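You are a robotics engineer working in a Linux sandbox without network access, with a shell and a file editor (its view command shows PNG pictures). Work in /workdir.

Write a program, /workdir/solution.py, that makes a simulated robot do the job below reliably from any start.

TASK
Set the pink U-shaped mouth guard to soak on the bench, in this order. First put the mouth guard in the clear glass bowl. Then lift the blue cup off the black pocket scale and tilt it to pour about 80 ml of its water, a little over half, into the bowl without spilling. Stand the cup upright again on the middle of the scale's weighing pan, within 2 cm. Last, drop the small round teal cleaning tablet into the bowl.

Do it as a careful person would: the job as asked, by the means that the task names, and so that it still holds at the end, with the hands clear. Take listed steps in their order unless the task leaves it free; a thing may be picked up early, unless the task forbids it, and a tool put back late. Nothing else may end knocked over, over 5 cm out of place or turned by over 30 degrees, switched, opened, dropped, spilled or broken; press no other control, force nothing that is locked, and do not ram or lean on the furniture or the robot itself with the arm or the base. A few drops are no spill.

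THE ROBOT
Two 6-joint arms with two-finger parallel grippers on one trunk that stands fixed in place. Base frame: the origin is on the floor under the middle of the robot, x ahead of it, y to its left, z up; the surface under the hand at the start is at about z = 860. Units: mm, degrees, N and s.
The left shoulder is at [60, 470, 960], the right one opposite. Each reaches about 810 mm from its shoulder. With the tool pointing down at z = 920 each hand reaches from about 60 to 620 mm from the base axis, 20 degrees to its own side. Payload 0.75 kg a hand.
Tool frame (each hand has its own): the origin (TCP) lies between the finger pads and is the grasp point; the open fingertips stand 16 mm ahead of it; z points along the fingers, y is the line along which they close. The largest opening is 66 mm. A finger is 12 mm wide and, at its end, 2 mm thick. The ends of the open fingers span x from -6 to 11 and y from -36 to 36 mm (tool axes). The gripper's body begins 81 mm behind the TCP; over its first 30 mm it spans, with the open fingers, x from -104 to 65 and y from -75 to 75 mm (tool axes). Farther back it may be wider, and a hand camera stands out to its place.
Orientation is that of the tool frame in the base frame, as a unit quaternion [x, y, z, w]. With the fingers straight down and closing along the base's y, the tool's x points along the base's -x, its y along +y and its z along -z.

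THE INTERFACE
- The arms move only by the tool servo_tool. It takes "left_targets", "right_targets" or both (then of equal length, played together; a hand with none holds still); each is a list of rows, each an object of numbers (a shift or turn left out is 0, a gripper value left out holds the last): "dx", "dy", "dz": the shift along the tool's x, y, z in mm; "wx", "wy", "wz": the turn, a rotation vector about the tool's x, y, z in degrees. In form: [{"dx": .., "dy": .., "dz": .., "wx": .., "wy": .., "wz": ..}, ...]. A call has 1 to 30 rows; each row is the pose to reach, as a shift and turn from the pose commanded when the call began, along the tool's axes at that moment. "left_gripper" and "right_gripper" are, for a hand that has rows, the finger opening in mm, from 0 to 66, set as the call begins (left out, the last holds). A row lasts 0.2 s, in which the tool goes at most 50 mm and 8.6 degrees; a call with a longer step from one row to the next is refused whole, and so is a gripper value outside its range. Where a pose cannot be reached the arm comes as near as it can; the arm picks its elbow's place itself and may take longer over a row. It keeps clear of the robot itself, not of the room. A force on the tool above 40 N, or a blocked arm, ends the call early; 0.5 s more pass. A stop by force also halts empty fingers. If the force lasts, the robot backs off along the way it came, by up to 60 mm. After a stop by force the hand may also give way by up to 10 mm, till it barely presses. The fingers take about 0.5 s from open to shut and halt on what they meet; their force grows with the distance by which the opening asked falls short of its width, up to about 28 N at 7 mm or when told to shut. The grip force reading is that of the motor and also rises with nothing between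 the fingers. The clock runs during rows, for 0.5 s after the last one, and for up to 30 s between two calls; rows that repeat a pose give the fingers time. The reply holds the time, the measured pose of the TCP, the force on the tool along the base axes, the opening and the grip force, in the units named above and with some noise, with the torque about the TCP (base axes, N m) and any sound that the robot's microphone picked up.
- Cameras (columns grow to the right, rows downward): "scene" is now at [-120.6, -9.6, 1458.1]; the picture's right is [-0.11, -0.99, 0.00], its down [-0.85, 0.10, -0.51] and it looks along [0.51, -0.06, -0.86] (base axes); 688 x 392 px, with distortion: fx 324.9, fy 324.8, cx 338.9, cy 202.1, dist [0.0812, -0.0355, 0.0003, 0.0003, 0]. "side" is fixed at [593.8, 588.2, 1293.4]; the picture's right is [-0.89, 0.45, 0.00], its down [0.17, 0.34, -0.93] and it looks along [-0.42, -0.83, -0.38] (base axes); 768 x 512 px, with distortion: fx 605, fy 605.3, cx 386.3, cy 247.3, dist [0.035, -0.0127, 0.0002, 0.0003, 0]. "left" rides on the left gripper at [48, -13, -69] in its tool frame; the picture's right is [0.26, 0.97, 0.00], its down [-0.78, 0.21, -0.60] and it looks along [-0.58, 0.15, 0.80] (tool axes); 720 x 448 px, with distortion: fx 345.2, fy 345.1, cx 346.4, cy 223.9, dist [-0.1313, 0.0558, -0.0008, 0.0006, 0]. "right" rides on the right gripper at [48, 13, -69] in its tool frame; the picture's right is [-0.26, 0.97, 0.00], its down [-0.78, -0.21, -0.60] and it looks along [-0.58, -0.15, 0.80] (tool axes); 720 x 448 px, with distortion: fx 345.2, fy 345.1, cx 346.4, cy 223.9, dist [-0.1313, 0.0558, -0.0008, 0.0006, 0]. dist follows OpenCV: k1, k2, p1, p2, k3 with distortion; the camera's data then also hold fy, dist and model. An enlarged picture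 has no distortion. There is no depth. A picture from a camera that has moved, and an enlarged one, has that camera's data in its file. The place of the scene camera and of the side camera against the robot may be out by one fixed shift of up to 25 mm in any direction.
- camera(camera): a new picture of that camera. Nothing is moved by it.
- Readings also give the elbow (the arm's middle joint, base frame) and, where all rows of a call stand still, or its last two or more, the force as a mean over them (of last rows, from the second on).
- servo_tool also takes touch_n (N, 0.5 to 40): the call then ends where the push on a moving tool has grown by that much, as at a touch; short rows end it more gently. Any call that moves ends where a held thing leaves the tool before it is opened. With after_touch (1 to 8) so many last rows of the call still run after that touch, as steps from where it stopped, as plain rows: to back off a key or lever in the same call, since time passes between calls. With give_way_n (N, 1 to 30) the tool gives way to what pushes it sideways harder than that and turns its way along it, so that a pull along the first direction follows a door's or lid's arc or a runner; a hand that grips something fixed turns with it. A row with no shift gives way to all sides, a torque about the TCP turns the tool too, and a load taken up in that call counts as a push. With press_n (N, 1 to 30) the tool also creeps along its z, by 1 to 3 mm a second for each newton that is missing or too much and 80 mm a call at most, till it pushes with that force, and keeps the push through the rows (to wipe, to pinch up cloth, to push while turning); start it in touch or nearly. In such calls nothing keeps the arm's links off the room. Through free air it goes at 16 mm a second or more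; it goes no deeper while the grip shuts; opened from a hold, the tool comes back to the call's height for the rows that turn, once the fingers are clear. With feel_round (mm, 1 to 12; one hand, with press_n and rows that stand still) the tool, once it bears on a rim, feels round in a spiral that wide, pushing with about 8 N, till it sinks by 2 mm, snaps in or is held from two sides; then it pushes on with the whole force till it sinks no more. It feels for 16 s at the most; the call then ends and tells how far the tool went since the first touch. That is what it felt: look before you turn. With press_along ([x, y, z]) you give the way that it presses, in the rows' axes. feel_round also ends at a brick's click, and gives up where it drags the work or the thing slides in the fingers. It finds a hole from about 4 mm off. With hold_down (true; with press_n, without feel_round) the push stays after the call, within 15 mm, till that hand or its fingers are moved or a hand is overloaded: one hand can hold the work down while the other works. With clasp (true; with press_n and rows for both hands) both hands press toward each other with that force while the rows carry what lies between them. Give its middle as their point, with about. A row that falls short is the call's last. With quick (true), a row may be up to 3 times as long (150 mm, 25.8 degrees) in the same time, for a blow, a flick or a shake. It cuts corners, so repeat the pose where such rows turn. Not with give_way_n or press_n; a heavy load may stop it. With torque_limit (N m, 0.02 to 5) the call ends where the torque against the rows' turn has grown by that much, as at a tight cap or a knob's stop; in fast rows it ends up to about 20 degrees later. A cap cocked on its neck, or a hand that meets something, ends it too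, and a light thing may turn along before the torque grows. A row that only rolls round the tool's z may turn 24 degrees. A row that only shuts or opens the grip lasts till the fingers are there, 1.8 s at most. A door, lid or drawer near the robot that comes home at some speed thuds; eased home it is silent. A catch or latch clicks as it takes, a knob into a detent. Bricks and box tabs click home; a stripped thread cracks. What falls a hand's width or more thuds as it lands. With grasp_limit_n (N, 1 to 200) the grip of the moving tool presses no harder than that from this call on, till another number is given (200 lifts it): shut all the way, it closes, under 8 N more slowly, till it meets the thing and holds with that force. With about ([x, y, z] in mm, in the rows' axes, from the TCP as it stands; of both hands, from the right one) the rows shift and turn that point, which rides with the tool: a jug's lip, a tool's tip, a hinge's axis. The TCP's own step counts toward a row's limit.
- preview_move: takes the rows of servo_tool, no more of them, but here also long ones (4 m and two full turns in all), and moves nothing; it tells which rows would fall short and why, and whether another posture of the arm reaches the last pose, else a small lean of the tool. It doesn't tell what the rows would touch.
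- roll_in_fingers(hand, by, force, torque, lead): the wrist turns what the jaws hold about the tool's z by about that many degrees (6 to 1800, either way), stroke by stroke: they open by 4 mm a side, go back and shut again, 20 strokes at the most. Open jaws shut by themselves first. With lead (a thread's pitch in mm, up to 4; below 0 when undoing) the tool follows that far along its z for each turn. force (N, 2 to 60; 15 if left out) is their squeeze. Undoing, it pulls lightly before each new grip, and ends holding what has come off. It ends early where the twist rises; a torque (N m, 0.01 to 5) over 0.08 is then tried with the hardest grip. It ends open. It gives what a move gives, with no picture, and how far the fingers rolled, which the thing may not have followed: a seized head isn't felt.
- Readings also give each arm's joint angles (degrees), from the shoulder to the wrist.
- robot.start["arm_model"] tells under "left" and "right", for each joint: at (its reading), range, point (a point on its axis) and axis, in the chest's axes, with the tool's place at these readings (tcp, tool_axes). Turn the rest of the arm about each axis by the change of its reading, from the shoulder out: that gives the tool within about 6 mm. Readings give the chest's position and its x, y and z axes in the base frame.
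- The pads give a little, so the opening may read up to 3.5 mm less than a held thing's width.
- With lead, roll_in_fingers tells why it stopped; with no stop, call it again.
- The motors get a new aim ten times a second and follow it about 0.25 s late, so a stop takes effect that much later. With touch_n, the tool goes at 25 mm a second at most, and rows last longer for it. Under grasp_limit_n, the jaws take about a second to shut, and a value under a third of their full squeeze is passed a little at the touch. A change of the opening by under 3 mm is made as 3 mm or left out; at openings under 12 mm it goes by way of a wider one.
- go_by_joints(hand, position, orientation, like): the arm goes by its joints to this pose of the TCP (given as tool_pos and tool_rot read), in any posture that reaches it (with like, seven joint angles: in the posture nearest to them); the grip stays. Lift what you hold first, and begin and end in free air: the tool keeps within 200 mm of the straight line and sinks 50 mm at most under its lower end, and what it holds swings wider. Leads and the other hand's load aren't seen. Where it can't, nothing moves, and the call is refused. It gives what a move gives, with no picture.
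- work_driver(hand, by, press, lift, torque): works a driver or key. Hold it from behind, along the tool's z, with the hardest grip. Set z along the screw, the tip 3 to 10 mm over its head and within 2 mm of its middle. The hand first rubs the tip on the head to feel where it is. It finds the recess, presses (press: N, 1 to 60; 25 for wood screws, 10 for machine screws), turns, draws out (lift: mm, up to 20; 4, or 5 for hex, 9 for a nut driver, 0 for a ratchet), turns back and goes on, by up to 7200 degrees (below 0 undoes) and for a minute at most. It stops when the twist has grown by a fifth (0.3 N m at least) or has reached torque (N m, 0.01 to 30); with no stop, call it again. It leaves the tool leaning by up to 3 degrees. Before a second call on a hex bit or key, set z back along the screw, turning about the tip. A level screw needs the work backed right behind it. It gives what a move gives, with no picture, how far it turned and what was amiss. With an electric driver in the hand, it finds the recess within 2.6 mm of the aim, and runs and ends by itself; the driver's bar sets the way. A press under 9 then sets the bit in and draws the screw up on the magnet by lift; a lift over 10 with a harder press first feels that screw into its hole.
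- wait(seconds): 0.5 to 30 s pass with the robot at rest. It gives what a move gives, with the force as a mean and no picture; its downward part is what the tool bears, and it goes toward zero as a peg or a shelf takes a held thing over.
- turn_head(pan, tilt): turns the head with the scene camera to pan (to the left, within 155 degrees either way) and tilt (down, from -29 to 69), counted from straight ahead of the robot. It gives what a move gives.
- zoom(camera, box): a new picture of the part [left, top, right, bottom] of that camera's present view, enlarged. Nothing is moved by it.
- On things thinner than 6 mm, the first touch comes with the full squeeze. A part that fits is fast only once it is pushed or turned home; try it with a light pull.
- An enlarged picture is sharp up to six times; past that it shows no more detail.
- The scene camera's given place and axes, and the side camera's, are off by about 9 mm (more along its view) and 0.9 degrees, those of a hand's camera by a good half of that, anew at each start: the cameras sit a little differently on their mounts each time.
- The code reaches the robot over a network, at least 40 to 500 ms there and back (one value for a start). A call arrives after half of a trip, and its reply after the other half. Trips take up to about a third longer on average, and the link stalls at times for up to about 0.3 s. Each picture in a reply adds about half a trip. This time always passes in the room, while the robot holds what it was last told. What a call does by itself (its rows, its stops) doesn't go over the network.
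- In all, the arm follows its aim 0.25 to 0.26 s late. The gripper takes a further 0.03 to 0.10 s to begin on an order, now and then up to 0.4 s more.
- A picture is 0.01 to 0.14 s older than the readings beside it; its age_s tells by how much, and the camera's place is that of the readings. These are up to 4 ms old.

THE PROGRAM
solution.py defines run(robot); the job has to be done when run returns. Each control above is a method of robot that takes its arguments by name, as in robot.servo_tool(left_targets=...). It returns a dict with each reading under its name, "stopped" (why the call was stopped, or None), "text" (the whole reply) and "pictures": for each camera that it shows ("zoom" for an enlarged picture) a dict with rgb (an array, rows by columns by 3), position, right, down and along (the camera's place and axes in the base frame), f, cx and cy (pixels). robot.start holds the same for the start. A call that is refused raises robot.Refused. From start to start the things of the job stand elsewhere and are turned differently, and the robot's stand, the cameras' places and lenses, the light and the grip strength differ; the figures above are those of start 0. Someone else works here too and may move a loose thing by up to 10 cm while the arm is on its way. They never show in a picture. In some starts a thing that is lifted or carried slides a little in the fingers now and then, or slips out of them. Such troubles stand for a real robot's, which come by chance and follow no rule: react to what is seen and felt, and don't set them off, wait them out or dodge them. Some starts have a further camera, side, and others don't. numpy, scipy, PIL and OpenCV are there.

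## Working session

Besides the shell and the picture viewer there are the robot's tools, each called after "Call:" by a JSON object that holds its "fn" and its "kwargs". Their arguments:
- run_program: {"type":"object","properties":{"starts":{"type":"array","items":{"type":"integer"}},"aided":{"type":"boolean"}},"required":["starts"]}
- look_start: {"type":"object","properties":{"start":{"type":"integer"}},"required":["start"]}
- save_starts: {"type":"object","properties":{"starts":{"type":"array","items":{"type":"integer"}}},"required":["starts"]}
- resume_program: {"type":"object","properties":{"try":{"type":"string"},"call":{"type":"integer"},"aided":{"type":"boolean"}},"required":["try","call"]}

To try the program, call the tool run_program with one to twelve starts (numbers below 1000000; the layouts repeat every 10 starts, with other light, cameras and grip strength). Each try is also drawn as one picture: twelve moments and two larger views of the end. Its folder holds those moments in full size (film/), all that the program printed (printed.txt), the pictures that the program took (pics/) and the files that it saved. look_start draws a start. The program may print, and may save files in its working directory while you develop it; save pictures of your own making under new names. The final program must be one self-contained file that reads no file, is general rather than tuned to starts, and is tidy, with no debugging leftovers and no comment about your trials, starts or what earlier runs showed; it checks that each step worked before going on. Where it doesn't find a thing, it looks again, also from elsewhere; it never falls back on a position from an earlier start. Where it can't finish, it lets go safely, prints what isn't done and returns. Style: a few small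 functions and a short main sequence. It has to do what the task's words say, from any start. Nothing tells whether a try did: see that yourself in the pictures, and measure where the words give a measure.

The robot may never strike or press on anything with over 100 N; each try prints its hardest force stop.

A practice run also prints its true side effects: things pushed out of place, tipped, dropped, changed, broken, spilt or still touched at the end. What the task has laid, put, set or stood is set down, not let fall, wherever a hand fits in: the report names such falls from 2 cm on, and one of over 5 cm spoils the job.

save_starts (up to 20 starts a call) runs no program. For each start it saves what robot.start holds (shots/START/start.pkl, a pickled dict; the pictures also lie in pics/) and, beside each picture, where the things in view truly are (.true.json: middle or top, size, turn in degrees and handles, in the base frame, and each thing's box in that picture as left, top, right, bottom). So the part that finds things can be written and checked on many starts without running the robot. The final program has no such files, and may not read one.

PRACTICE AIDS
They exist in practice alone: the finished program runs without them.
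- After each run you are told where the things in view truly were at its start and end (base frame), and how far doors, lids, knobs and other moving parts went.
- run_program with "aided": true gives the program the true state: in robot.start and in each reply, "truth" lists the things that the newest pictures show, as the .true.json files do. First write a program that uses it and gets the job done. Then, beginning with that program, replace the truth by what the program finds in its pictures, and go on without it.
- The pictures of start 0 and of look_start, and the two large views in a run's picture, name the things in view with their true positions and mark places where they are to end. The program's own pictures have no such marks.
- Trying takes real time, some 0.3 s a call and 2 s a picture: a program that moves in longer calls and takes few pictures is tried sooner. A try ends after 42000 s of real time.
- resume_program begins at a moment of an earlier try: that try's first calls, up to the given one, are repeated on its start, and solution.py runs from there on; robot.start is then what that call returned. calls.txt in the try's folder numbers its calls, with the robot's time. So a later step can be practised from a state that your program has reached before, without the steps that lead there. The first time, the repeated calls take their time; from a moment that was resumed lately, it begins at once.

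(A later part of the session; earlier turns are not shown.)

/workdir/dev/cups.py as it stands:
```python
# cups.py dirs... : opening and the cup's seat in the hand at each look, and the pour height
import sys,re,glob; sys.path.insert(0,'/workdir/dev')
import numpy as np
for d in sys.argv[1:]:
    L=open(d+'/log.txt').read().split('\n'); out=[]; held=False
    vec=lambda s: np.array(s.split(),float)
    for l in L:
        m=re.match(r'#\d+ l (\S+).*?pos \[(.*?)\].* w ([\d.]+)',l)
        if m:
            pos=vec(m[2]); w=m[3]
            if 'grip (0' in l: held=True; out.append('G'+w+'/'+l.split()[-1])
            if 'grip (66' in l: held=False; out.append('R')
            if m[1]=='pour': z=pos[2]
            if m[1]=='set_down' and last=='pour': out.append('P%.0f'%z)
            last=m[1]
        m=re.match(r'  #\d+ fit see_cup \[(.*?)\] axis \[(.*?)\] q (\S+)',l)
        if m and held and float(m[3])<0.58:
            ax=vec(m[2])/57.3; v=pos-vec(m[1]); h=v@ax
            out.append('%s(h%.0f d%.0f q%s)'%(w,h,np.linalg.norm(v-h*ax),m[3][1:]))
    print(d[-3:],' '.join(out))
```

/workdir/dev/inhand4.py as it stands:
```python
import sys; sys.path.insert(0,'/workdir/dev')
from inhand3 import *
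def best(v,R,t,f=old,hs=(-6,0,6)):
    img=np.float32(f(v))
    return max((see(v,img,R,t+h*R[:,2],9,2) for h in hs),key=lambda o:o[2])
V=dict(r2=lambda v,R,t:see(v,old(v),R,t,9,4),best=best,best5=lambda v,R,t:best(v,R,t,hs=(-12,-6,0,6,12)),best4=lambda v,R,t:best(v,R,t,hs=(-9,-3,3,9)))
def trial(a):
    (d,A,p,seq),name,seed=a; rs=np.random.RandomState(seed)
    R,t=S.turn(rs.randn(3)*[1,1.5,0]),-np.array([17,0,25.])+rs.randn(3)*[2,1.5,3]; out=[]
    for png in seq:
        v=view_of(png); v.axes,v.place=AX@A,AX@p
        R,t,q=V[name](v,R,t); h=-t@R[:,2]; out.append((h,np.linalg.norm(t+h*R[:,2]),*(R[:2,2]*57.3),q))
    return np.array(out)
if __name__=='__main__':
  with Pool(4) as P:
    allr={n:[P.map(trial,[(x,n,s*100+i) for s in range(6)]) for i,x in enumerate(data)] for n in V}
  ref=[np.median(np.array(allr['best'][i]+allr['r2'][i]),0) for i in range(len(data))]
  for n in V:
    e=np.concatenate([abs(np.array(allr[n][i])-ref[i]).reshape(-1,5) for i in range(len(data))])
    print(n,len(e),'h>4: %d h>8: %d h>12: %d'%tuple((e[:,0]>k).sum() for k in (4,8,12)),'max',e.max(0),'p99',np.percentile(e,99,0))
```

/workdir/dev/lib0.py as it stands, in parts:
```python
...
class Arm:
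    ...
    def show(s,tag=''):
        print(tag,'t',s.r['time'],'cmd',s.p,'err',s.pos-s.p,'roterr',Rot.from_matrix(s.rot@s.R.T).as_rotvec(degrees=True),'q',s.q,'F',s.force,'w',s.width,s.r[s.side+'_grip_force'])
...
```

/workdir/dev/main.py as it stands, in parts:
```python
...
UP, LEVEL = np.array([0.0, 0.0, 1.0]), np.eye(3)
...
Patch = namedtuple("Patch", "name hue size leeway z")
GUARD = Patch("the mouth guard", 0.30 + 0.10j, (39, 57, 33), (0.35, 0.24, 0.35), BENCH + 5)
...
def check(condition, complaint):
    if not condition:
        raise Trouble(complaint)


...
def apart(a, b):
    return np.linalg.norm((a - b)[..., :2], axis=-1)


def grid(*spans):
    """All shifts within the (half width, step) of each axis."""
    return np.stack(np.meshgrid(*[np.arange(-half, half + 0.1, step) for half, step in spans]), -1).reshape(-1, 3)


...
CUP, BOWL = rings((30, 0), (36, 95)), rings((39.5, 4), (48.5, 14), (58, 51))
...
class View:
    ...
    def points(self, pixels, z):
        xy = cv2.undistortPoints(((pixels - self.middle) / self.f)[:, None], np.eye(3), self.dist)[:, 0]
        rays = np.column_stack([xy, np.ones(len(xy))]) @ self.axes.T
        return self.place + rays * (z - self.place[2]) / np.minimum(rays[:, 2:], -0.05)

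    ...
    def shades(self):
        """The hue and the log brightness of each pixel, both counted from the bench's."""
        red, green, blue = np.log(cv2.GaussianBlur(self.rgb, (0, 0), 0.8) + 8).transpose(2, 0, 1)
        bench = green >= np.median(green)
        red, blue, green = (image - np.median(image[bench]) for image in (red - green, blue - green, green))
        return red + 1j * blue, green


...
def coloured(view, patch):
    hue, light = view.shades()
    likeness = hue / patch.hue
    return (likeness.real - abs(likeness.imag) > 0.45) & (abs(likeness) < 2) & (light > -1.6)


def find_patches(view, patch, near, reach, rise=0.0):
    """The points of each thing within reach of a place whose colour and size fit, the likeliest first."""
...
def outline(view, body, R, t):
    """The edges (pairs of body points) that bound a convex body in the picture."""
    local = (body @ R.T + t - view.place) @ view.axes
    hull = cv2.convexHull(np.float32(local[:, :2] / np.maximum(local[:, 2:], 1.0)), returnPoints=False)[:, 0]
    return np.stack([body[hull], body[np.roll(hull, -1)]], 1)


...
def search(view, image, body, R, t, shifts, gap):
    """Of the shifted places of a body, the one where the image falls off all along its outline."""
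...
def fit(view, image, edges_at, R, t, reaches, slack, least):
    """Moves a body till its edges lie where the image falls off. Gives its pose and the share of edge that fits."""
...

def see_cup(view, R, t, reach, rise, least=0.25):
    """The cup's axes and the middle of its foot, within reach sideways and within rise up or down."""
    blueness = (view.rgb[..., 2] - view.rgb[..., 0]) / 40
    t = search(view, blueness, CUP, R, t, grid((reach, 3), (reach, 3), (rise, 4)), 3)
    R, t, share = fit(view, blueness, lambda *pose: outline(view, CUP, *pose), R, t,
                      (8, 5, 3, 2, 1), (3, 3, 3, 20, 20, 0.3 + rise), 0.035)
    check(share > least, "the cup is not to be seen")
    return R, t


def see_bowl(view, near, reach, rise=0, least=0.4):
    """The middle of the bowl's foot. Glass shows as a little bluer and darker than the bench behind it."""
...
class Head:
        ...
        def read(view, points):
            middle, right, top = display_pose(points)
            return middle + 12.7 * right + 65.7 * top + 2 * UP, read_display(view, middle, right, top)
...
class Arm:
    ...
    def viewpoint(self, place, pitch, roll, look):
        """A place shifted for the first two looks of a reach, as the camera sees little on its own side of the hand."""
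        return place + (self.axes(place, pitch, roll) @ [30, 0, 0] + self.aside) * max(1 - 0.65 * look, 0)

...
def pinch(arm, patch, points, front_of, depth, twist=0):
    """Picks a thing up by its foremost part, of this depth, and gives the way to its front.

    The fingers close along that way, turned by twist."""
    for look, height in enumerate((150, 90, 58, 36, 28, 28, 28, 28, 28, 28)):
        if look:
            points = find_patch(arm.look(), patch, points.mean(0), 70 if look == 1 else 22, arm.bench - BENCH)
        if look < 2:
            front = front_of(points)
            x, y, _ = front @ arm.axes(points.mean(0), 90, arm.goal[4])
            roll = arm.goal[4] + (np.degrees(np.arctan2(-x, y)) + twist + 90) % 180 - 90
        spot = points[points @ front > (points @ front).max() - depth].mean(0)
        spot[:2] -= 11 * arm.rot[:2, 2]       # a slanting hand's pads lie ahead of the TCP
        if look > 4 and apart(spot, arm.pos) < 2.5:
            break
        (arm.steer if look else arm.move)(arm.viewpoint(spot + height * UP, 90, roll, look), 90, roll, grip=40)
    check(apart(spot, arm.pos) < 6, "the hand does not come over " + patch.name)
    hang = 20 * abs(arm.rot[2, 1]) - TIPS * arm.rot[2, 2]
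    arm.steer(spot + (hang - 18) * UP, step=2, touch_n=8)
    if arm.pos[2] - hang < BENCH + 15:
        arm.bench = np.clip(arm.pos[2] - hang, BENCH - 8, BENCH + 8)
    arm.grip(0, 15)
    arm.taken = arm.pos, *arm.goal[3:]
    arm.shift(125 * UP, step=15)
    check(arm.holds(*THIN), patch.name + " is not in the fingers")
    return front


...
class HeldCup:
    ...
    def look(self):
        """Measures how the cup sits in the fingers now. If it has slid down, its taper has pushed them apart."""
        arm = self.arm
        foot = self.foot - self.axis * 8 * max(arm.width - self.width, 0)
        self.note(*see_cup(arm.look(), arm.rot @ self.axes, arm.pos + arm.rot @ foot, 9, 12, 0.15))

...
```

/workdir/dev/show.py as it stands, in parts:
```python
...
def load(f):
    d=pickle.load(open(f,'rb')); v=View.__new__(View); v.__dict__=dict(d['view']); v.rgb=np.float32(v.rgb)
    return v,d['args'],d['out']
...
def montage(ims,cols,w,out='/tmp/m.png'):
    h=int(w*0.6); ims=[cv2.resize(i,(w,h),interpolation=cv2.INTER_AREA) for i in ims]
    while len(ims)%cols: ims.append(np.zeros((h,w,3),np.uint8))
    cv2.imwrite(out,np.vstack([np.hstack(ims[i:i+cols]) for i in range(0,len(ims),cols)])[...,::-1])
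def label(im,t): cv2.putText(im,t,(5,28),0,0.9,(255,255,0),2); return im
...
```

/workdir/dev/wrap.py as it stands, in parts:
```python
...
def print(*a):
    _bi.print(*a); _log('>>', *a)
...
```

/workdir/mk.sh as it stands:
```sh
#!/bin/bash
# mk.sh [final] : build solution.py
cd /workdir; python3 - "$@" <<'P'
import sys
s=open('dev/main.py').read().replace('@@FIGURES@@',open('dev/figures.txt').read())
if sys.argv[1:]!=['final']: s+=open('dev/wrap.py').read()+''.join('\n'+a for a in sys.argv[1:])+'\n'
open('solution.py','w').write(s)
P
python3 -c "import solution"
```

```bash
cd /workdir/runs; python3 ../dev/show.py 2 720 060_start649/v016* 060_start649/v018* 060_start649/v028* 060_start649/v038*; cat ../dev/show.py
```

```text
# show.py cols width pkl... : recorded views with their fits
import sys,pickle; sys.path.insert(0,'/workdir/dev')
exec(open('/workdir/dev/main.py').read().replace('@@FIGURES@@',open('/workdir/dev/figures.txt').read()))
np.set_printoptions(precision=1,suppress=True,linewidth=200)
def load(f):
    d=pickle.load(open(f,'rb')); v=View.__new__(View); v.__dict__=dict(d['view']); v.rgb=np.float32(v.rgb)
    return v,d['args'],d['out']
def draw(v,f,out,im=None,col=(0,255,0)):
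    im=np.uint8(v.rgb).copy() if im is None else im
    if out is None: return im
    P=None
    if 'see_cup' in f: P=CUP@out[0].T+out[1]
    if 'see_bowl' in f: P=BOWL+out
    if 'find_patches' in f: P=np.array(out[0])[::7] if out else None
    if P is not None:
        for p in v.pixels(P): cv2.circle(im,(int(p[0]),int(p[1])),2 if 'see' in f else 1,col,-1)
    return im
def montage(ims,cols,w,out='/tmp/m.png'):
    h=int(w*0.6); ims=[cv2.resize(i,(w,h),interpolation=cv2.INTER_AREA) for i in ims]
    while len(ims)%cols: ims.append(np.zeros((h,w,3),np.uint8))
    cv2.imwrite(out,np.vstack([np.hstack(ims[i:i+cols]) for i in range(0,len(ims),cols)])[...,::-1])
def label(im,t): cv2.putText(im,t,(5,28),0,0.9,(255,255,0),2); return im
if __name__=='__main__':
    ims=[]
    for f in sys.argv[3:]:
        v,a,o=load(f); ims.append(label(draw(v,f,o),f.split('/')[-2][:3]+f.split('/')[-1][:4]))
    montage(ims,int(sys.argv[1]),int(sys.argv[2]))
```

View /tmp/m.png

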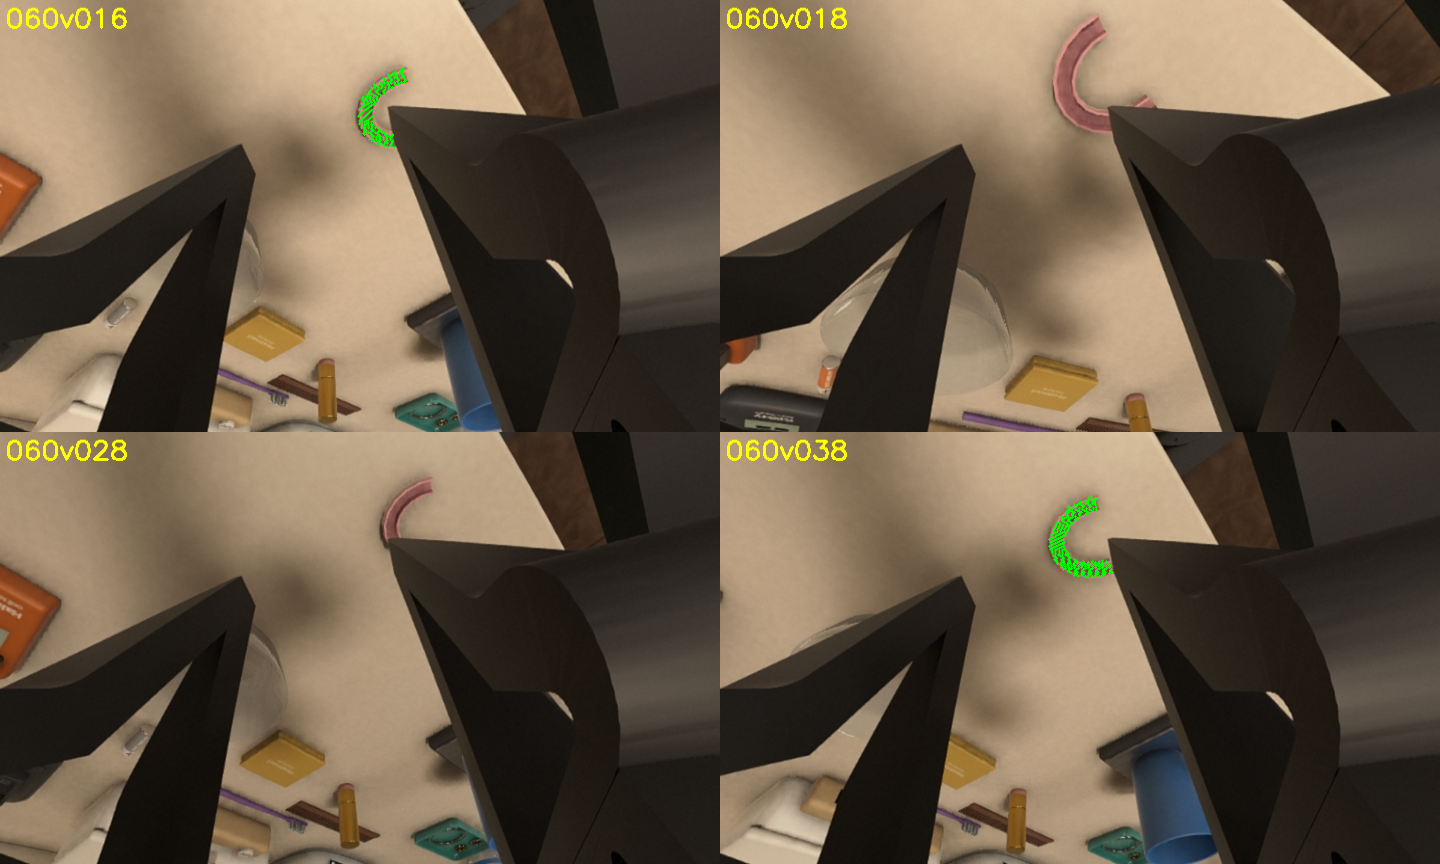

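```bash
cd /workdir/runs; cat > /tmp/a.py <<'P'
import sys; sys.argv=['x']; __name__='m'
exec(open('/workdir/dev/show.py').read())
import glob
ims=[]
for n in ('016','018','040','042'):
    v,a,o=load(glob.glob('060_start649/v%s*'%n)[0])
    m=coloured(v,GUARD); im=np.uint8(v.rgb).copy(); im[m]=(0,255,0); ims.append(label(im,n))
    _, labels, stats, middles = cv2.connectedComponentsWithStats(np.uint8(m))
    for l in 1+np.flatnonzero(stats[1:,4]>200):
        pts=v.points(np.argwhere(labels==l)[:,::-1],GUARD.z); hue,light=v.shades()
        print(n,stats[l],pts.mean(0),sorted(cv2.minAreaRect(np.float32(pts[:,:2]))[1]),apart(pts.mean(0),a[1]),np.median(hue[labels==l].real),np.median(hue[labels==l].imag),np.median(light[labels==l]))
montage(ims,2,720)
P
python3 /tmp/a.py; cat 059_start643/printed.txt; awk 'NR>118{printf "%s:%s ",$1,substr($4,1,3)}' 059_start643/calls.txt; echo; ls 059_start643/pics | grep png | awk -F_ '$1>135' | tr '\n' ' '
```

```text
016 [ 359   71   49   83 1571] [346.2 -38.5 865. ] [28.355548858642578, 55.85938262939453] 8.752338015170174 0.28630877 0.12672949 -0.43855238
018 [ 333   16   60  122 3240] [342.4 -39.  865. ] [25.78084373474121, 55.02433395385742] 3.813479169232534 0.2943902 0.13273907 -0.4609685
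040 [ 313   18   81  126 4181] [342.5 -33.5 865. ] [34.796714782714844, 55.431190490722656] 4.070683337940721 0.29561996 0.13271356 -0.43849993
042 [ 310    0   90  141 5591] [342.5 -34.4 865. ] [31.88257598876953, 50.922698974609375] 0.9037816939606401 0.29650807 0.13651872 -0.40595436
Poured 79 g; the cup stands 2 mm off the middle.
Trouble in dropping the tablet in the bowl: the bowl is not to be seen.
Trouble in dropping the tablet in the bowl: the bowl is not to be seen.
Trouble in dropping the tablet in the bowl: the bowl is not to be seen.
Trouble in dropping the tablet in the bowl: the right arm was held up.
Done.
119:zoo 120:zoo 121:zoo 122:zoo 123:zoo 124:wai 125:zoo 126:zoo 127:zoo 128:wai 129:zoo 130:zoo 131:zoo 132:ser 133:cam 134:ser 135:cam 136:ser 137:cam 138:ser 139:cam 140:ser 141:cam 142:ser 143:ser 144:wai 145:ser 146:wai 147:ser 148:cam 149:ser 150:cam 151:ser 152:ser 153:zoo 154:zoo 155:wai 156:ser 157:cam 158:ser 159:cam 160:ser 161:ser 162:zoo 163:zoo 164:wai 165:ser 166:cam 167:ser 168:cam 169:ser 170:cam 171:ser 172:ser 173:zoo 174:zoo 175:wai 176:ser 177:cam 178:ser 179:cam 180:ser 181:cam 182:ser 183:wai 184:ser 185:ser 186:ser 187:ser 188:zoo 189:zoo 190:wai 191:zoo 
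142_zoom.png 143_zoom.png 144_zoom.png 145_zoom.png 146_zoom.png 147_zoom.png 150_zoom.png 151_zoom.png 152_zoom.png 154_zoom.png 155_zoom.png 156_zoom.png 158_right.png 161_right.png 163_right.png 165_right.png 167_right.png 175_right.png 178_right.png 181_zoom.png 182_zoom.png 186_right.png 188_right.png 191_zoom.png 192_zoom.png 196_right.png 198_right.png 200_right.png 203_zoom.png 204_zoom.png 208_right.png 210_right.png 212_right.png 220_zoom.png 221_zoom.png 223_zoom.png 
```

View /tmp/m.png

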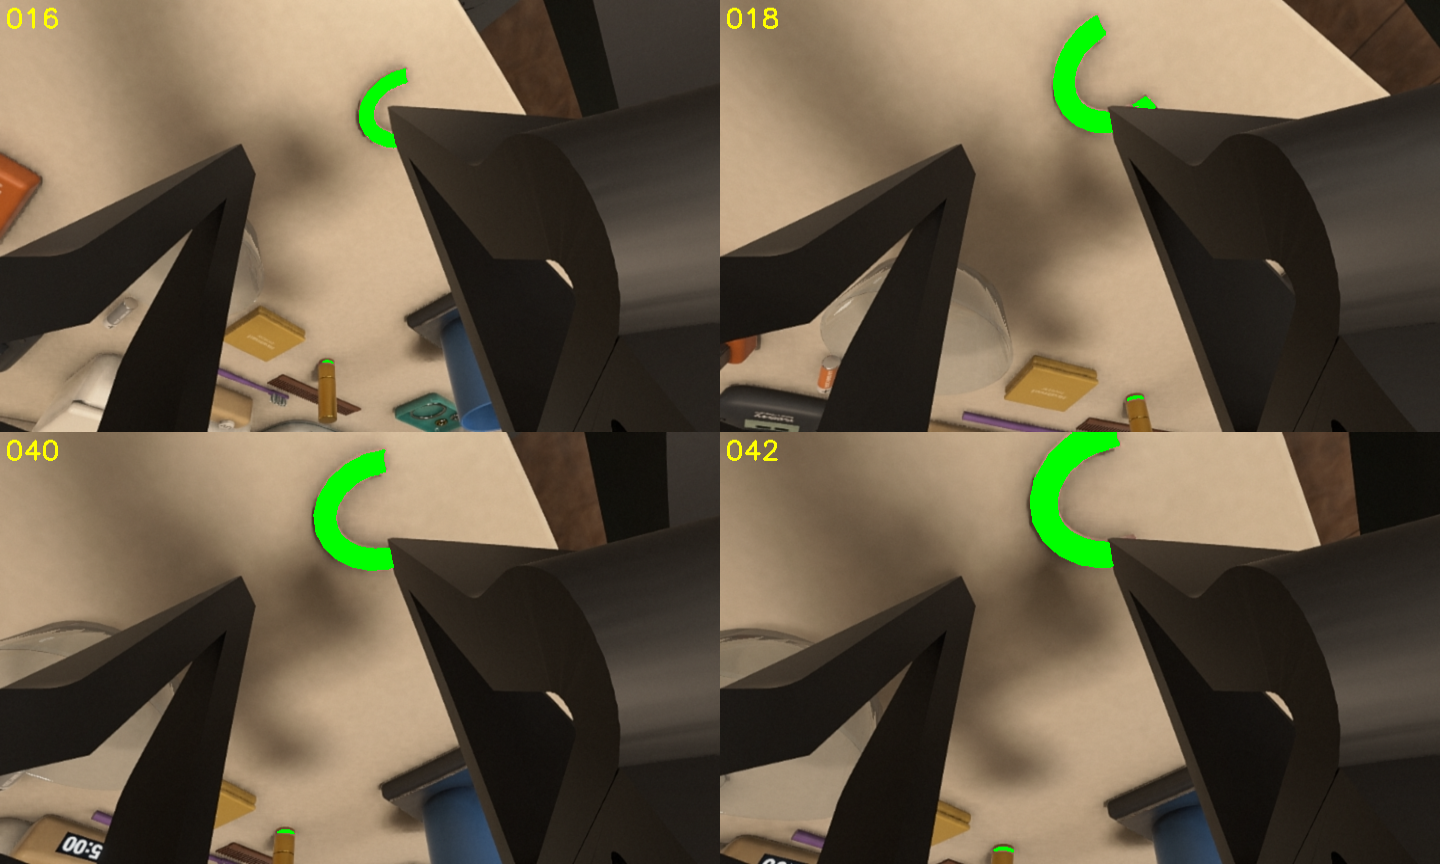

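```bash
cd /workdir/runs; python3 - <<'P'
from PIL import Image, ImageDraw
import json
names='175_right 178_right 186_right 188_right 196_right 198_right 200_right 208_right 210_right 212_right 204_zoom 223_zoom'.split()
W,H=500,311
m=Image.new('RGB',(W*3,H*4))
for i,n in enumerate(names):
    im=Image.open('059_start643/pics/%s.png'%n).resize((W,H)); ImageDraw.Draw(im).text((3,3),n,fill=(255,0,0)); m.paste(im,(i%3*W,i//3*H)); print(n,json.load(open('059_start643/pics/%s.json'%n))['position'])
m.save('/tmp/m.png')
P
tail -32 060_start643/log.txt | cut -c1-140
```

```text
175_right [306.8, -6.2, 1101.0]
178_right [333.0, -26.7, 1047.3]
186_right [327.7, -4.7, 1100.4]
188_right [341.7, -26.8, 1047.0]
196_right [292.5, 8.3, 1099.9]
198_right [326.8, -20.6, 1053.3]
200_right [337.1, -32.1, 1028.0]
208_right [307.2, -24.0, 1102.4]
210_right [337.0, -33.0, 1048.1]
212_right [344.1, -29.5, 1002.7]
204_zoom [-102.8, -0.1, 1476.8]
223_zoom [-102.8, -0.1, 1476.8]
   STOPPED stopped in row 10 (right hand): the force on the tool changed by as much as was asked; the commanded pose now 
#142 r pinch pos [ 328.5 -299.   876.2] att [89.2 -0.2] lag [0. 0. 0.] w 40.1 F [-2. -2. -1.]
#144 r grip (0, 15) pos [ 328.2 -299.8  876.1] w 18.7 sq 12.8
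      true t [ 322. -290.  979.] tilt 1 #145
#145 r pinch pos [ 326.2 -298.1  990.8] att [89.2 -0.2] lag [ 2.3 -0.9 10.4] w 18.7 F [-1.  0. -9.]
      true t [ 331.  -42. 1022.] tilt 8 #147
#147 r let_go_in_bowl pos [ 338.8  -46.6 1032.4] att [90. 90.] lag [-2.1  2.9 -0.2] w 18.7 F [-14. -23. -11.]
  #148 fit see_bowl [368.8 -81.8 857.4] axis [-1.3  5.4 57. ] q 0.68
      true t [354. -65. 969.] tilt 9 #149
#149 r let_go_in_bowl pos [360.2 -71.2 978.9] att [90. 90.] lag [-1.7 -1.2 15.3] w 18.7 F [16. 22.  5.]
  #150 fit see_bowl [361.2 -75.  859.6] axis [-0.3  0.2 57.3] q 0.24
      true t [353. -69. 951.] tilt 9 #151
#151 r let_go_in_bowl pos [359.8 -74.9 961.6] att [90. 90.] lag [-0.4 -1.3 15.3] w 18.7 F [16. 22.  3.]
  #152 fit see_bowl [364.  -75.3 854.9] axis [ 0.3  1.1 57.3] q 0.33
      true t [358. -70. 937.] tilt 8 #153
#153 r let_go_in_bowl pos [364.5 -76.2 947.7] att [90. 90.] lag [-0.8 -0.4  4.5] w 18.7 F [10. 13.  4.]
#155 r let_go_in_bowl pos [365.1 -75.8 945.9] att [90. 90.] lag [-2.   0.3  1.2] w 18.7 F [7. 9. 4.]
      true t [360. -69. 915.] tilt 8 #156
#156 r let_go_in_bowl pos [365.5 -75.8 925.8] att [90. 90.] lag [-3.4  0.8 -5.7] w 18.7 F [4. 4. 6.]
      true t [359. -68. 896.] tilt 8 #157
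#157 r let_go_in_bowl pos [364.6 -74.3 906.1] att [90. 90.] lag [-4.  -0.2 -4.8] w 18.7 F [4. 4. 6.]
      true g [346. -64. 877.] tilt 10 #158
      true t [359. -69. 869.] tilt 0 #158
#159 r grip (26.7,) pos [363.8 -74.4 905.2] w 26.6 sq 0.1
#160 r let_go_in_bowl pos [360.3 -76.7 940.9] att [90. 90.] lag [ 0.3  2.2 20.4] w 26.6 F [ -2.  -2. -10.]
#161 r let_go_in_bowl pos [ 361.3  -74.4 1031.1] att [90. 90.] lag [-0.7 -0.1 15.2] w 26.6 F [-4. -7. -9.]
#162 r clear pos [ 345.2  -95.5 1047.9] att [90. 90.] lag [-2.1 -2.8 12.1] w 26.6 F [16. 21. 10.]
#163 r park pos [ 300.  -469.8 1141.7] att [90.  0.] lag [0.  0.  8.1] w 26.6 F [ -0.   0. -10.]
  #164 fit see_bowl [361.7 -61.2 860. ] axis [ 0.1 -0.  57.3] q 0.85
  #165 fit see_bowl [360.9 -61.7 860.1] axis [-0.1  0.1 57.3] q 0.81
  #167 sees_in the tablet True
>> Done.
```

View /tmp/m.png

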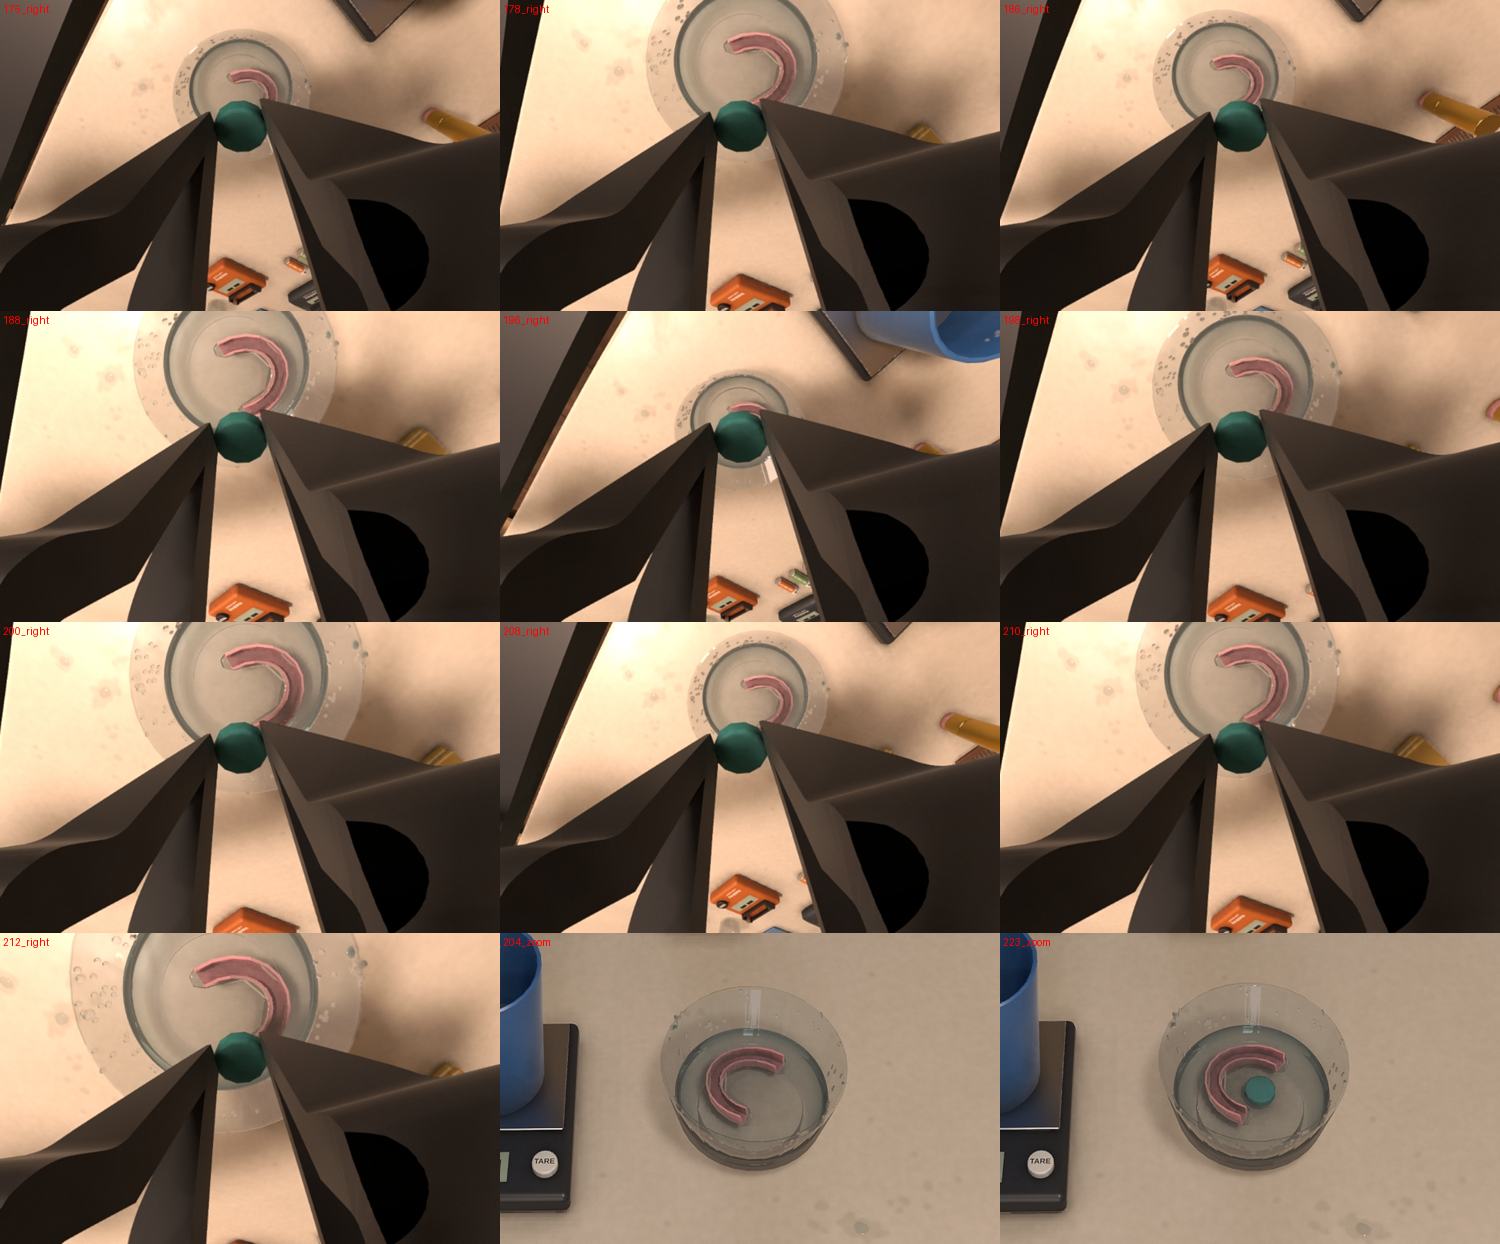

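```bash
cd /workdir/runs; cat > ../dev/bowl_sat.py <<'P'
import sys; A=sys.argv[1:]; sys.argv=['x']; __name__0=__name__; __name__='m'
exec(open('/workdir/dev/show.py').read()); __name__=__name__0
import glob
from multiprocessing import Pool
def g_old(view):
    hue, light = view.shades()
    glass = np.float32((hue.imag - hue.real - 0.15 * light) / 0.025)
    glass[(abs(hue) > 0.12) | (light < -1.1)] = np.nan
    return glass
def shades2(view,top):
    blur=cv2.GaussianBlur(view.rgb, (0, 0), 0.8)
    red, green, blue = np.log(blur + 8).transpose(2, 0, 1)
    fair = blur.max(2) < top
    bench = fair & (green >= np.median(green))
    red, blue, green = (image - np.median(image[bench]) for image in (red - green, blue - green, green))
    return (red + 1j * blue)*fair, green
def g_new(view,top=250,k=0.15):
    hue, light = shades2(view,top)
    glass = np.float32((hue.imag - hue.real - k * light) / 0.025)
    glass[(abs(hue) > 0.12) | (light < -1.1)] = np.nan
    return glass
def see(view,glass,near,reach,rise=0,least=0.4):
    t = search(view, glass, BOWL, LEVEL, near, grid((reach, 4), (reach, 4), (0, 1)), 4)
    t = search(view, glass, BOWL, LEVEL, t, grid((16, 2), (16, 2), (rise, 4)), 2.5)
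    _, t, share = fit(view, glass, lambda *pose: outline(view, BOWL, *pose), LEVEL, t,(4, 3, 2, 1.5), [0.2 + rise / 8] * 3 + [15, 15, 0.3 + rise], 0.13)
    return t,share
G=dict(old=g_old,new=g_new,new245=lambda v:g_new(v,245))
def one(f):
    v,a,o=load(f)
    if len(a)<3 or not a[2]: return None
    return f,(v.rgb.max(2)>250).mean(),[see(v,g(v),*a) for g in G.values()]
if __name__=='__main__':
    if A==['show']:
        ims=[]
        for n in ('148','150','152'):
            v,a,o=load(glob.glob('060_start643/v%s*'%n)[0]); ims.append(np.uint8(v.rgb)); print(v.rgb[60,100:260:20].astype(int).tolist())
            for g in (g_old,g_new): ims.append(np.uint8(np.dstack([np.nan_to_num(np.clip(128+30*g(v),0,255))]*3)))
        montage(ims,3,500)
    else:
        with Pool(4) as P: R=[r for r in P.map(one,sorted(glob.glob('05[0-9]*/v*see_bowl.pkl')+glob.glob('06*/v*see_bowl.pkl'))) if r]
        q=np.array([[x[1] for x in r[2]] for r in R]); sat=np.array([r[1] for r in R])
        print(len(R),'pcts',np.percentile(q,[0,1,5,25,50],axis=0).T*100)
        for r in R:
            if r[1]>0.02 or r[2][0][1]<0.26: print(r[0][:18],'sat %.2f'%r[1],*['%s %.2f'%(t-r[2][0][0],s) for t,s in r[2]])
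P
export OMP_NUM_THREADS=1; python3 ../dev/bowl_sat.py show; python3 ../dev/bowl_sat.py
```

```text
[[29, 23, 18], [31, 25, 17], [255, 242, 203], [254, 245, 208], [255, 246, 210], [255, 235, 197], [255, 232, 193], [255, 228, 190]]
[[254, 241, 200], [254, 245, 203], [255, 248, 208], [255, 252, 212], [254, 244, 205], [255, 242, 200], [192, 163, 133], [241, 201, 167]]
[[255, 232, 192], [255, 232, 192], [255, 236, 198], [255, 235, 197], [255, 230, 192], [255, 220, 184], [237, 199, 166], [184, 155, 129]]
72 pcts [[24.2 25.6 29.4 38.2 48.8]
 [26.2 28.  31.2 41.6 49. ]
 [26.2 28.  31.2 40.8 48.8]]
060_start643/v031_ sat 0.09 [0. 0. 0.] 0.35 [-0.2 -1.   1. ] 0.57 [-0.1  0.3  0.7] 0.48
060_start643/v033_ sat 0.08 [0. 0. 0.] 0.30 [-0.7  0.3  0.1] 0.43 [-0.8  0.2 -0.1] 0.42
060_start643/v035_ sat 0.12 [0. 0. 0.] 0.27 [ 0.1 -2.5  3.2] 0.34 [-0.8 -2.8  4. ] 0.34
060_start643/v148_ sat 0.10 [0. 0. 0.] 0.68 [0.2 1.  0.6] 0.69 [-0.3  0.6  0.8] 0.71
060_start643/v150_ sat 0.14 [0. 0. 0.] 0.24 [ 3.  -1.3 -3.7] 0.45 [ 3.3 -1.2 -3.8] 0.41
060_start643/v152_ sat 0.12 [0. 0. 0.] 0.33 [-0.3  0.2  0.4] 0.40 [-0.3  0.1  0.3] 0.39
```

View /tmp/m.png

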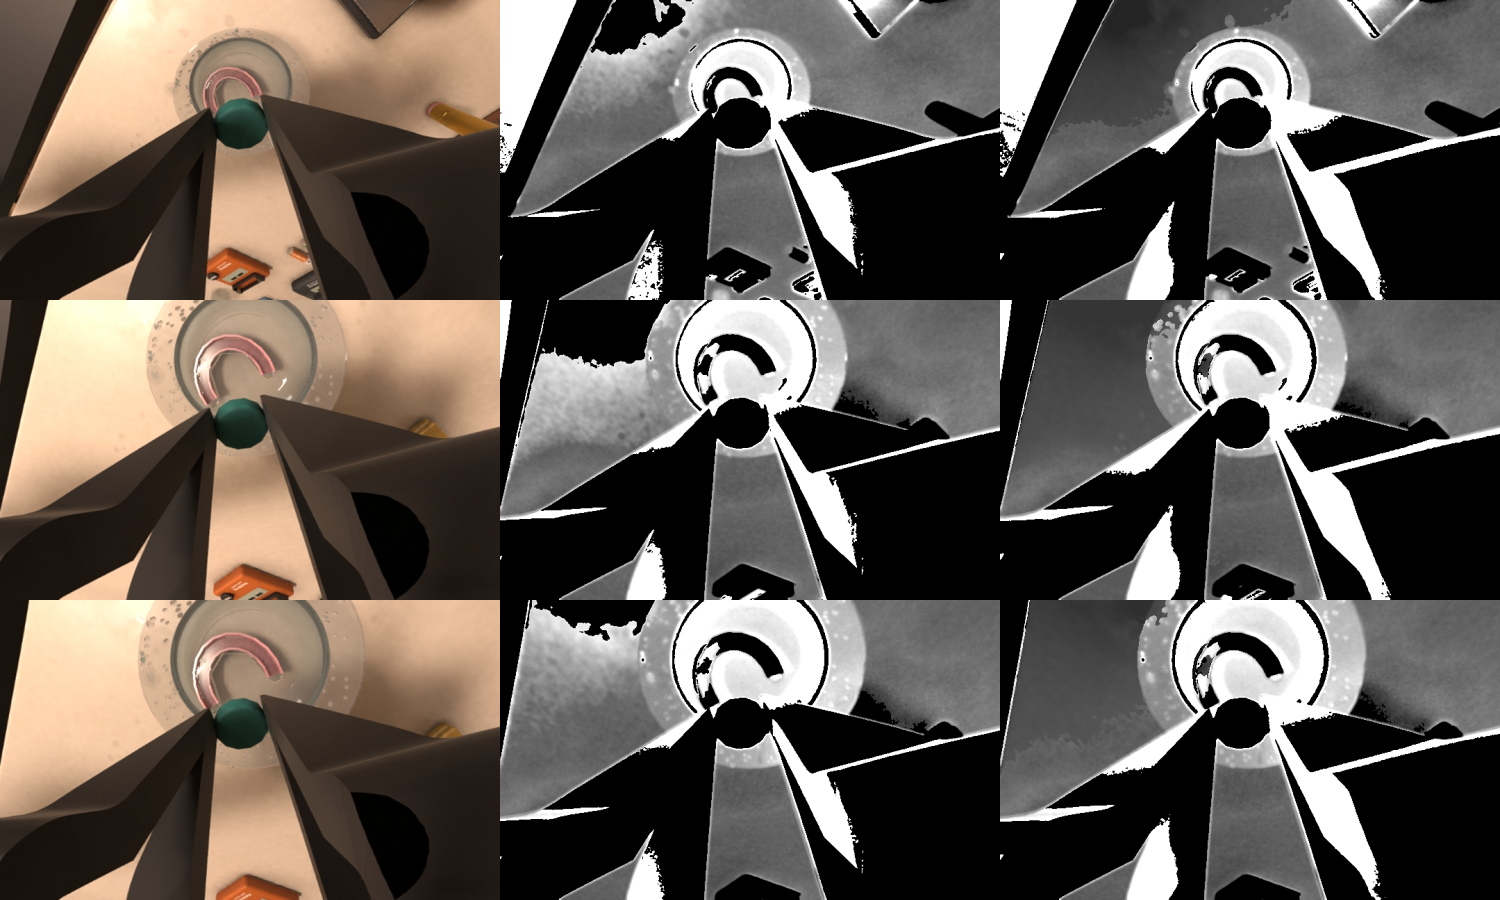

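```bash
cd /workdir; python3 - <<'P'
s=open('dev/main.py').read()
def rep(a,b):
    global s
    assert s.count(a)==1,a
    s=s.replace(a,b)
rep('''        """The hue and the log brightness of each pixel, both counted from the bench's."""
        red, green, blue = np.log(cv2.GaussianBlur(self.rgb, (0, 0), 0.8) + 8).transpose(2, 0, 1)
        bench = green >= np.median(green)
        red, blue, green = (image - np.median(image[bench]) for image in (red - green, blue - green, green))
        return red + 1j * blue, green
''','''        """The hue and the log brightness of each pixel, both counted from the bench's. Glare has no hue."""
        rgb = cv2.GaussianBlur(self.rgb, (0, 0), 0.8)
        red, green, blue = np.log(rgb + 8).transpose(2, 0, 1)
        unclipped = rgb.max(2) < 250
        bench = unclipped & (green >= np.median(green))
        red, blue, green = (image - np.median(image[bench]) for image in (red - green, blue - green, green))
        return (red + 1j * blue) * (unclipped | (green < 0)), green
''')
rep('''def see_cup(view, R, t, reach, rise, least=0.25):
    """The cup's axes and the middle of its foot, within reach sideways and within rise up or down."""
    blueness = (view.rgb[..., 2] - view.rgb[..., 0]) / 40
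    t = search(view, blueness, CUP, R, t, grid((reach, 3), (reach, 3), (rise, 4)), 3)
    R, t, share = fit(view, blueness, lambda *pose: outline(view, CUP, *pose), R, t,
                      (8, 5, 3, 2, 1), (3, 3, 3, 20, 20, 0.3 + rise), 0.035)
    check(share > least, "the cup is not to be seen")
''','''def see_cup(view, R, t, reach, rise, least=0.25, slides=(0,)):
    """The cup's axes and the middle of its foot, within reach sideways and within rise up or down.

    From close by little tells how it lies along its axis, so the best fit of several such slides is taken."""
    blueness = (view.rgb[..., 2] - view.rgb[..., 0]) / 40
    shifts = grid((reach, 3), (reach, 3), (rise, 4))
    feet = [search(view, blueness, CUP, R, t + slide * R[:, 2], shifts, 3) for slide in slides]
    fits = [fit(view, blueness, lambda *pose: outline(view, CUP, *pose), R, foot,
                (8, 5, 3, 2, 1), (3, 3, 3, 20, 20, 0.3 + rise), 0.035) for foot in feet]
    R, t, share = max(fits, key=lambda found: found[2])
    check(share > least, "the cup is not to be seen")
''')
rep('''arm.pos + arm.rot @ foot, 9, 12, 0.15))''','''arm.pos + arm.rot @ foot, 9, 2, 0.15, (-6, 0, 6)))''')
rep('''        (arm.steer if look else arm.move)(arm.viewpoint(spot + height * UP, 90, roll, look), 90, roll, grip=40)
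''','''        opening = 66 if look < 2 else 40      # wide open, the fingers hide less
        (arm.steer if look else arm.move)(arm.viewpoint(spot + height * UP, 90, roll, look), 90, roll, grip=opening)
''')
open('dev/main.py','w').write(s)
P
./mk.sh; cd runs; ls -d 05[0-7]* | tr '\n' ' '; echo; python3 ../dev/cups.py 057*; sed -n 1,24p 057*/log.txt | cut -c1-140; ls 057*/ | head -30; cat ../dev/exp_slide.py
```

```text
050_start428 051_start425 052_start429 053_start426 054_start426 055_start425 055_start426 055_start428 055_start429 056_start203 056_start204 056_start425 056_start426 056_start428 056_start429 057_start425 
425 G65.9/16.5 65.9(h95 d14 q.46) 65.9(h95 d14 q.47) 65.9(h95 d14 q.45) R G57.4/16.1 57.4(h26 d16 q.44) 57.4(h26 d16 q.46) 57.4(h27 d15 q.45) 57.2(h26 d16 q.44) P944 56.8(h26 d17 q.40) R
      true g [388. -15. 870.] tilt 0 #82
      true b [389. -14. 885.] tilt 0 #82
      true c [370. 144. 957.] tilt 2 #82
      true p [390. 165. 879.] tilt  #82
      true t [ 468. -180.  864.] tilt 0 #82
#83 l grip (62,) pos [ 373.3  126.4 1002.4] w 65.8 sq 18.8
#85 l grip (0, 16) pos [ 373.3  125.9 1003. ] w 65.9 sq 16.5
  #87 fit see_cup [364.3 141.2 908.6] axis [ 2.  -1.4 57.2] q 0.46
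>> first the cup has slid down in the fingers
  #89 fit see_cup [364.2 141.4 908.4] axis [ 2.1 -1.6 57.2] q 0.47
      true c [ 368.  145. 1024.] tilt 3 #90
#90 l set_down pos [ 374.1  126.8 1067.8] att [35.  0.] lag [-1.6 -0.4 21.6] w 65.9 F [  0.  -3. -11.]
#91 l set_down pos [ 374.2  126.8 1068.2] att [35.  0.] lag [-1.7 -0.4 21.2] w 65.9 F [  1.  -2. -11.]
      true c [ 383.  173. 1030.] tilt 2 #92
#92 l set_down pos [ 389.9  156.2 1074.3] att [35.  0.] lag [-2.8  2.5 15.1] w 65.9 F [14. -8. -1.]
  #93 patch scale' [348.6 169. ] [23.5 52.2] [ 801.3 -185.1] [20.6 49.5] [ 190.8 -372.9] [20.8 51.2]
  #94 patch scale' [348.5 168.6] [21.5 51.2]
  grams 0
  #95 fit see_cup [377.8 172.  980.5] axis [ 3.3 -1.9 57.2] q 0.45
      true c [393. 165. 960.] tilt 2 #96
#96 l set_down pos [ 398.1  149.9 1006.9] att [32.6 -1.9] lag [-0.5 -0.7 -0.9] w 65.9 F [2. 1. 5.]
      true c [393. 164. 939.] tilt 2 #97
#97 l set_down pos [397.6 148.9 985.9] att [32.6 -1.9] lag [-0.5 -0.4 -0.8] w 65.9 F [2. 0. 4.]
      true c [393. 164. 930.] tilt 2 #98
calls.txt
film
film.png
log.txt
pics
printed.txt
solution.py
state.pkl
v087_see_cup.pkl
v089_see_cup.pkl
v093_find_patches.pkl
v094_find_patches.pkl
v094_read_display.pkl
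v095_see_cup.pkl
v111_find_patches.pkl
v112_find_patches.pkl
v112_read_display.pkl
v114_see_cup.pkl
v115_see_bowl.pkl
v116_see_bowl.pkl
v119_see_cup.pkl
v122_see_cup.pkl
v124_see_cup.pkl
v126_see_cup.pkl
v128_see_cup.pkl
v130_see_cup.pkl
v139_see_cup.pkl
v141_see_bowl.pkl
v143_see_cup.pkl
v145_see_bowl.pkl
def run(robot):
    job, bowl = _restore(robot, '/workdir/runs/%s/state.pkl' % TRY)
    job.left.grip(62); job.left.grip(0, 16)
    try: job.left.cup.pour(bowl, 195, 115)
    except Trouble as t: print('first', t)
    print(see_through(robot, (job.left, job.right), job.pour_water, 'pour'))
```

```bash
cd /workdir/runs; cat > /tmp/a.py <<'P'
import sys; sys.argv=['x']; __name__='m'
exec(open('/workdir/dev/show.py').read())
import glob,time
v,a,o=load('057_start425/v087_see_cup.pkl'); R,t=a[:2]
print('guess',t,'found',o[1])
for e in (-18,-12,-6,0,6,12,18):
    t0=time.time(); r=see_cup(v,R,t+e*R[:,2],9,2,0.15,(-6,0,6)); r0=see_cup(v,R,t+e*R[:,2],9,12,0.15); print(e,r[1]-o[1],r0[1]-o[1],round(time.time()-t0,2))
# the recorded finds with the new shades
bad=0;n=0
for f in sorted(glob.glob('0[56]*/v*find_patches.pkl')):
    v,a,o=load(f)
    if (v.rgb.max(2)>=250).mean()<0.002: continue
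    r=find_patches(v,Patch(*a[0]),*a[1:]); n+=1
    if bool(r)!=bool(o) or (r and (apart(r[0].mean(0),o[0].mean(0))>0.7 or abs(len(r[0])/len(o[0])-1)>0.08)): print(f,len(r),len(o),r and (r[0].mean(0)-o[0].mean(0),len(r[0])/len(o[0])))
print(n)
P
python3 /tmp/a.py
```

```text
guess [367.  141.7 910.5] found [364.3 141.2 908.6]
-18 [  0.6  -1.6 -11.1] [ 3.4 -5.4  1.3] 0.08
-12 [ 0.4 -1.3 -5.7] [-0.  -0.1  0. ] 0.08
-6 [ 0.  -0.1  0. ] [-0.  0. -0.] 0.07
0 [ 0.  -0.1  0. ] [0. 0. 0.] 0.08
6 [ 0.  -0.1  0. ] [-0.  -0.1  0. ] 0.08
12 [-0.4  1.2 16.3] [-0.1  0.  -0. ] 0.08
18 [-0.4  1.2 16.3] [0.1 0.2 8.1] 0.08
060_start643/v022_find_patches.pkl 1 1 (array([1.5, 0.8, 0. ]), 1.041157244885607)
16
```

```bash
cd /workdir/runs; cat > /tmp/a.py <<'P'
import sys; sys.argv=['x']; __name__='m'
exec(open('/workdir/dev/show.py').read())
v,a,o=load('057_start425/v087_see_cup.pkl'); R,t=a[:2]
b=(v.rgb[..., 2] - v.rgb[..., 0]) / 40
for e in range(75,-28,-6):
    f=search(v,b,CUP,R,t+e*R[:,2],grid((9,3),(9,3),(2,4)),3); r=fit(v,b,lambda *p:outline(v,CUP,*p),R,f,(8,5,3,2,1),(3,3,3,20,20,2.3),0.035); print(e,r[1]-o[1],'%.2f'%r[2])
P
python3 /tmp/a.py
```

```text
75 [-2.5  7.1 70.8] 0.15
69 [-2.3  6.5 64.8] 0.19
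63 [-2.1  6.  60.8] 0.20
57 [-2.   5.8 58.6] 0.21
51 [-1.8  5.2 53.4] 0.22
45 [ 8.3 -2.  47.7] 0.14
39 [-1.4  4.1 43. ] 0.24
33 [-1.1  3.3 37. ] 0.23
27 [-0.7  2.2 26.8] 0.24
21 [-0.4  1.4 19.1] 0.25
15 [-0.2  1.  15.3] 0.26
9 [-0.   0.3  9.1] 0.26
3 [0.1 0.2 8.1] 0.28
-3 [-0. -0.  0.] 0.45
-9 [ 0.5 -1.2 -4.3] 0.20
-15 [ 0.7 -1.6 -9.3] 0.20
-21 [  0.8  -2.1 -13.9] 0.18
-27 [  1.2  -3.2 -23.4] 0.14
```

```bash
cd /workdir; export OMP_NUM_THREADS=1; sed -i 's/^V=.*/V=dict(r2=lambda v,R,t:see(v,old(v),R,t,9,4),best=best,best5=lambda v,R,t:best(v,R,t,hs=(6,3,0,-3,-6)),best7=lambda v,R,t:best(v,R,t,hs=(6,3,0,-3,-6,-9,-12)))/' dev/inhand4.py; python3 dev/inhand4.py; cd runs; cat > /tmp/a.py <<'P'
import sys; sys.argv=['x']; __name__='m'
exec(open('/workdir/dev/show.py').read())
for f in ('087','089','095'):
  v,a,o=load('057_start425/v%s_see_cup.pkl'%f); R,t=o
  for e in (68,69,70): print(f,e,see_cup(v,R,t+e*R[:,2]+[2,1,0],9,2,0.15,np.arange(6,-7-84,-3))[1]-t)
P
python3 /tmp/a.py
```

```text
r2 954 h>4: 7 h>8: 6 h>12: 5 max [13.6  1.7  3.6  1.2  0.1] p99 [2.5 0.5 1.1 0.4 0. ]
best 954 h>4: 1 h>8: 0 h>12: 0 max [7.5 0.9 1.7 0.8 0.1] p99 [1.5 0.4 1.  0.4 0. ]
best5 954 h>4: 1 h>8: 0 h>12: 0 max [4.  0.8 1.6 0.8 0.1] p99 [1.4 0.4 1.  0.4 0. ]
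best7 954 h>4: 2 h>8: 1 h>12: 0 max [11.6  1.8  1.5  0.8  0.1] p99 [1.4 0.9 1.  0.5 0. ]
087 68 [-0.1  0.  -0. ]
087 69 [ 3.5 -5.2  1.4]
087 70 [-0.1  0.1 -0.1]
089 68 [ 0.1 -0.1  0. ]
089 69 [ 0.1 -0.1  0. ]
089 70 [ 0.1 -0.1  0. ]
095 68 [ 0.  0. -0.]
095 69 [-0. -0.  0.]
095 70 [-0.  0. -0.]
```

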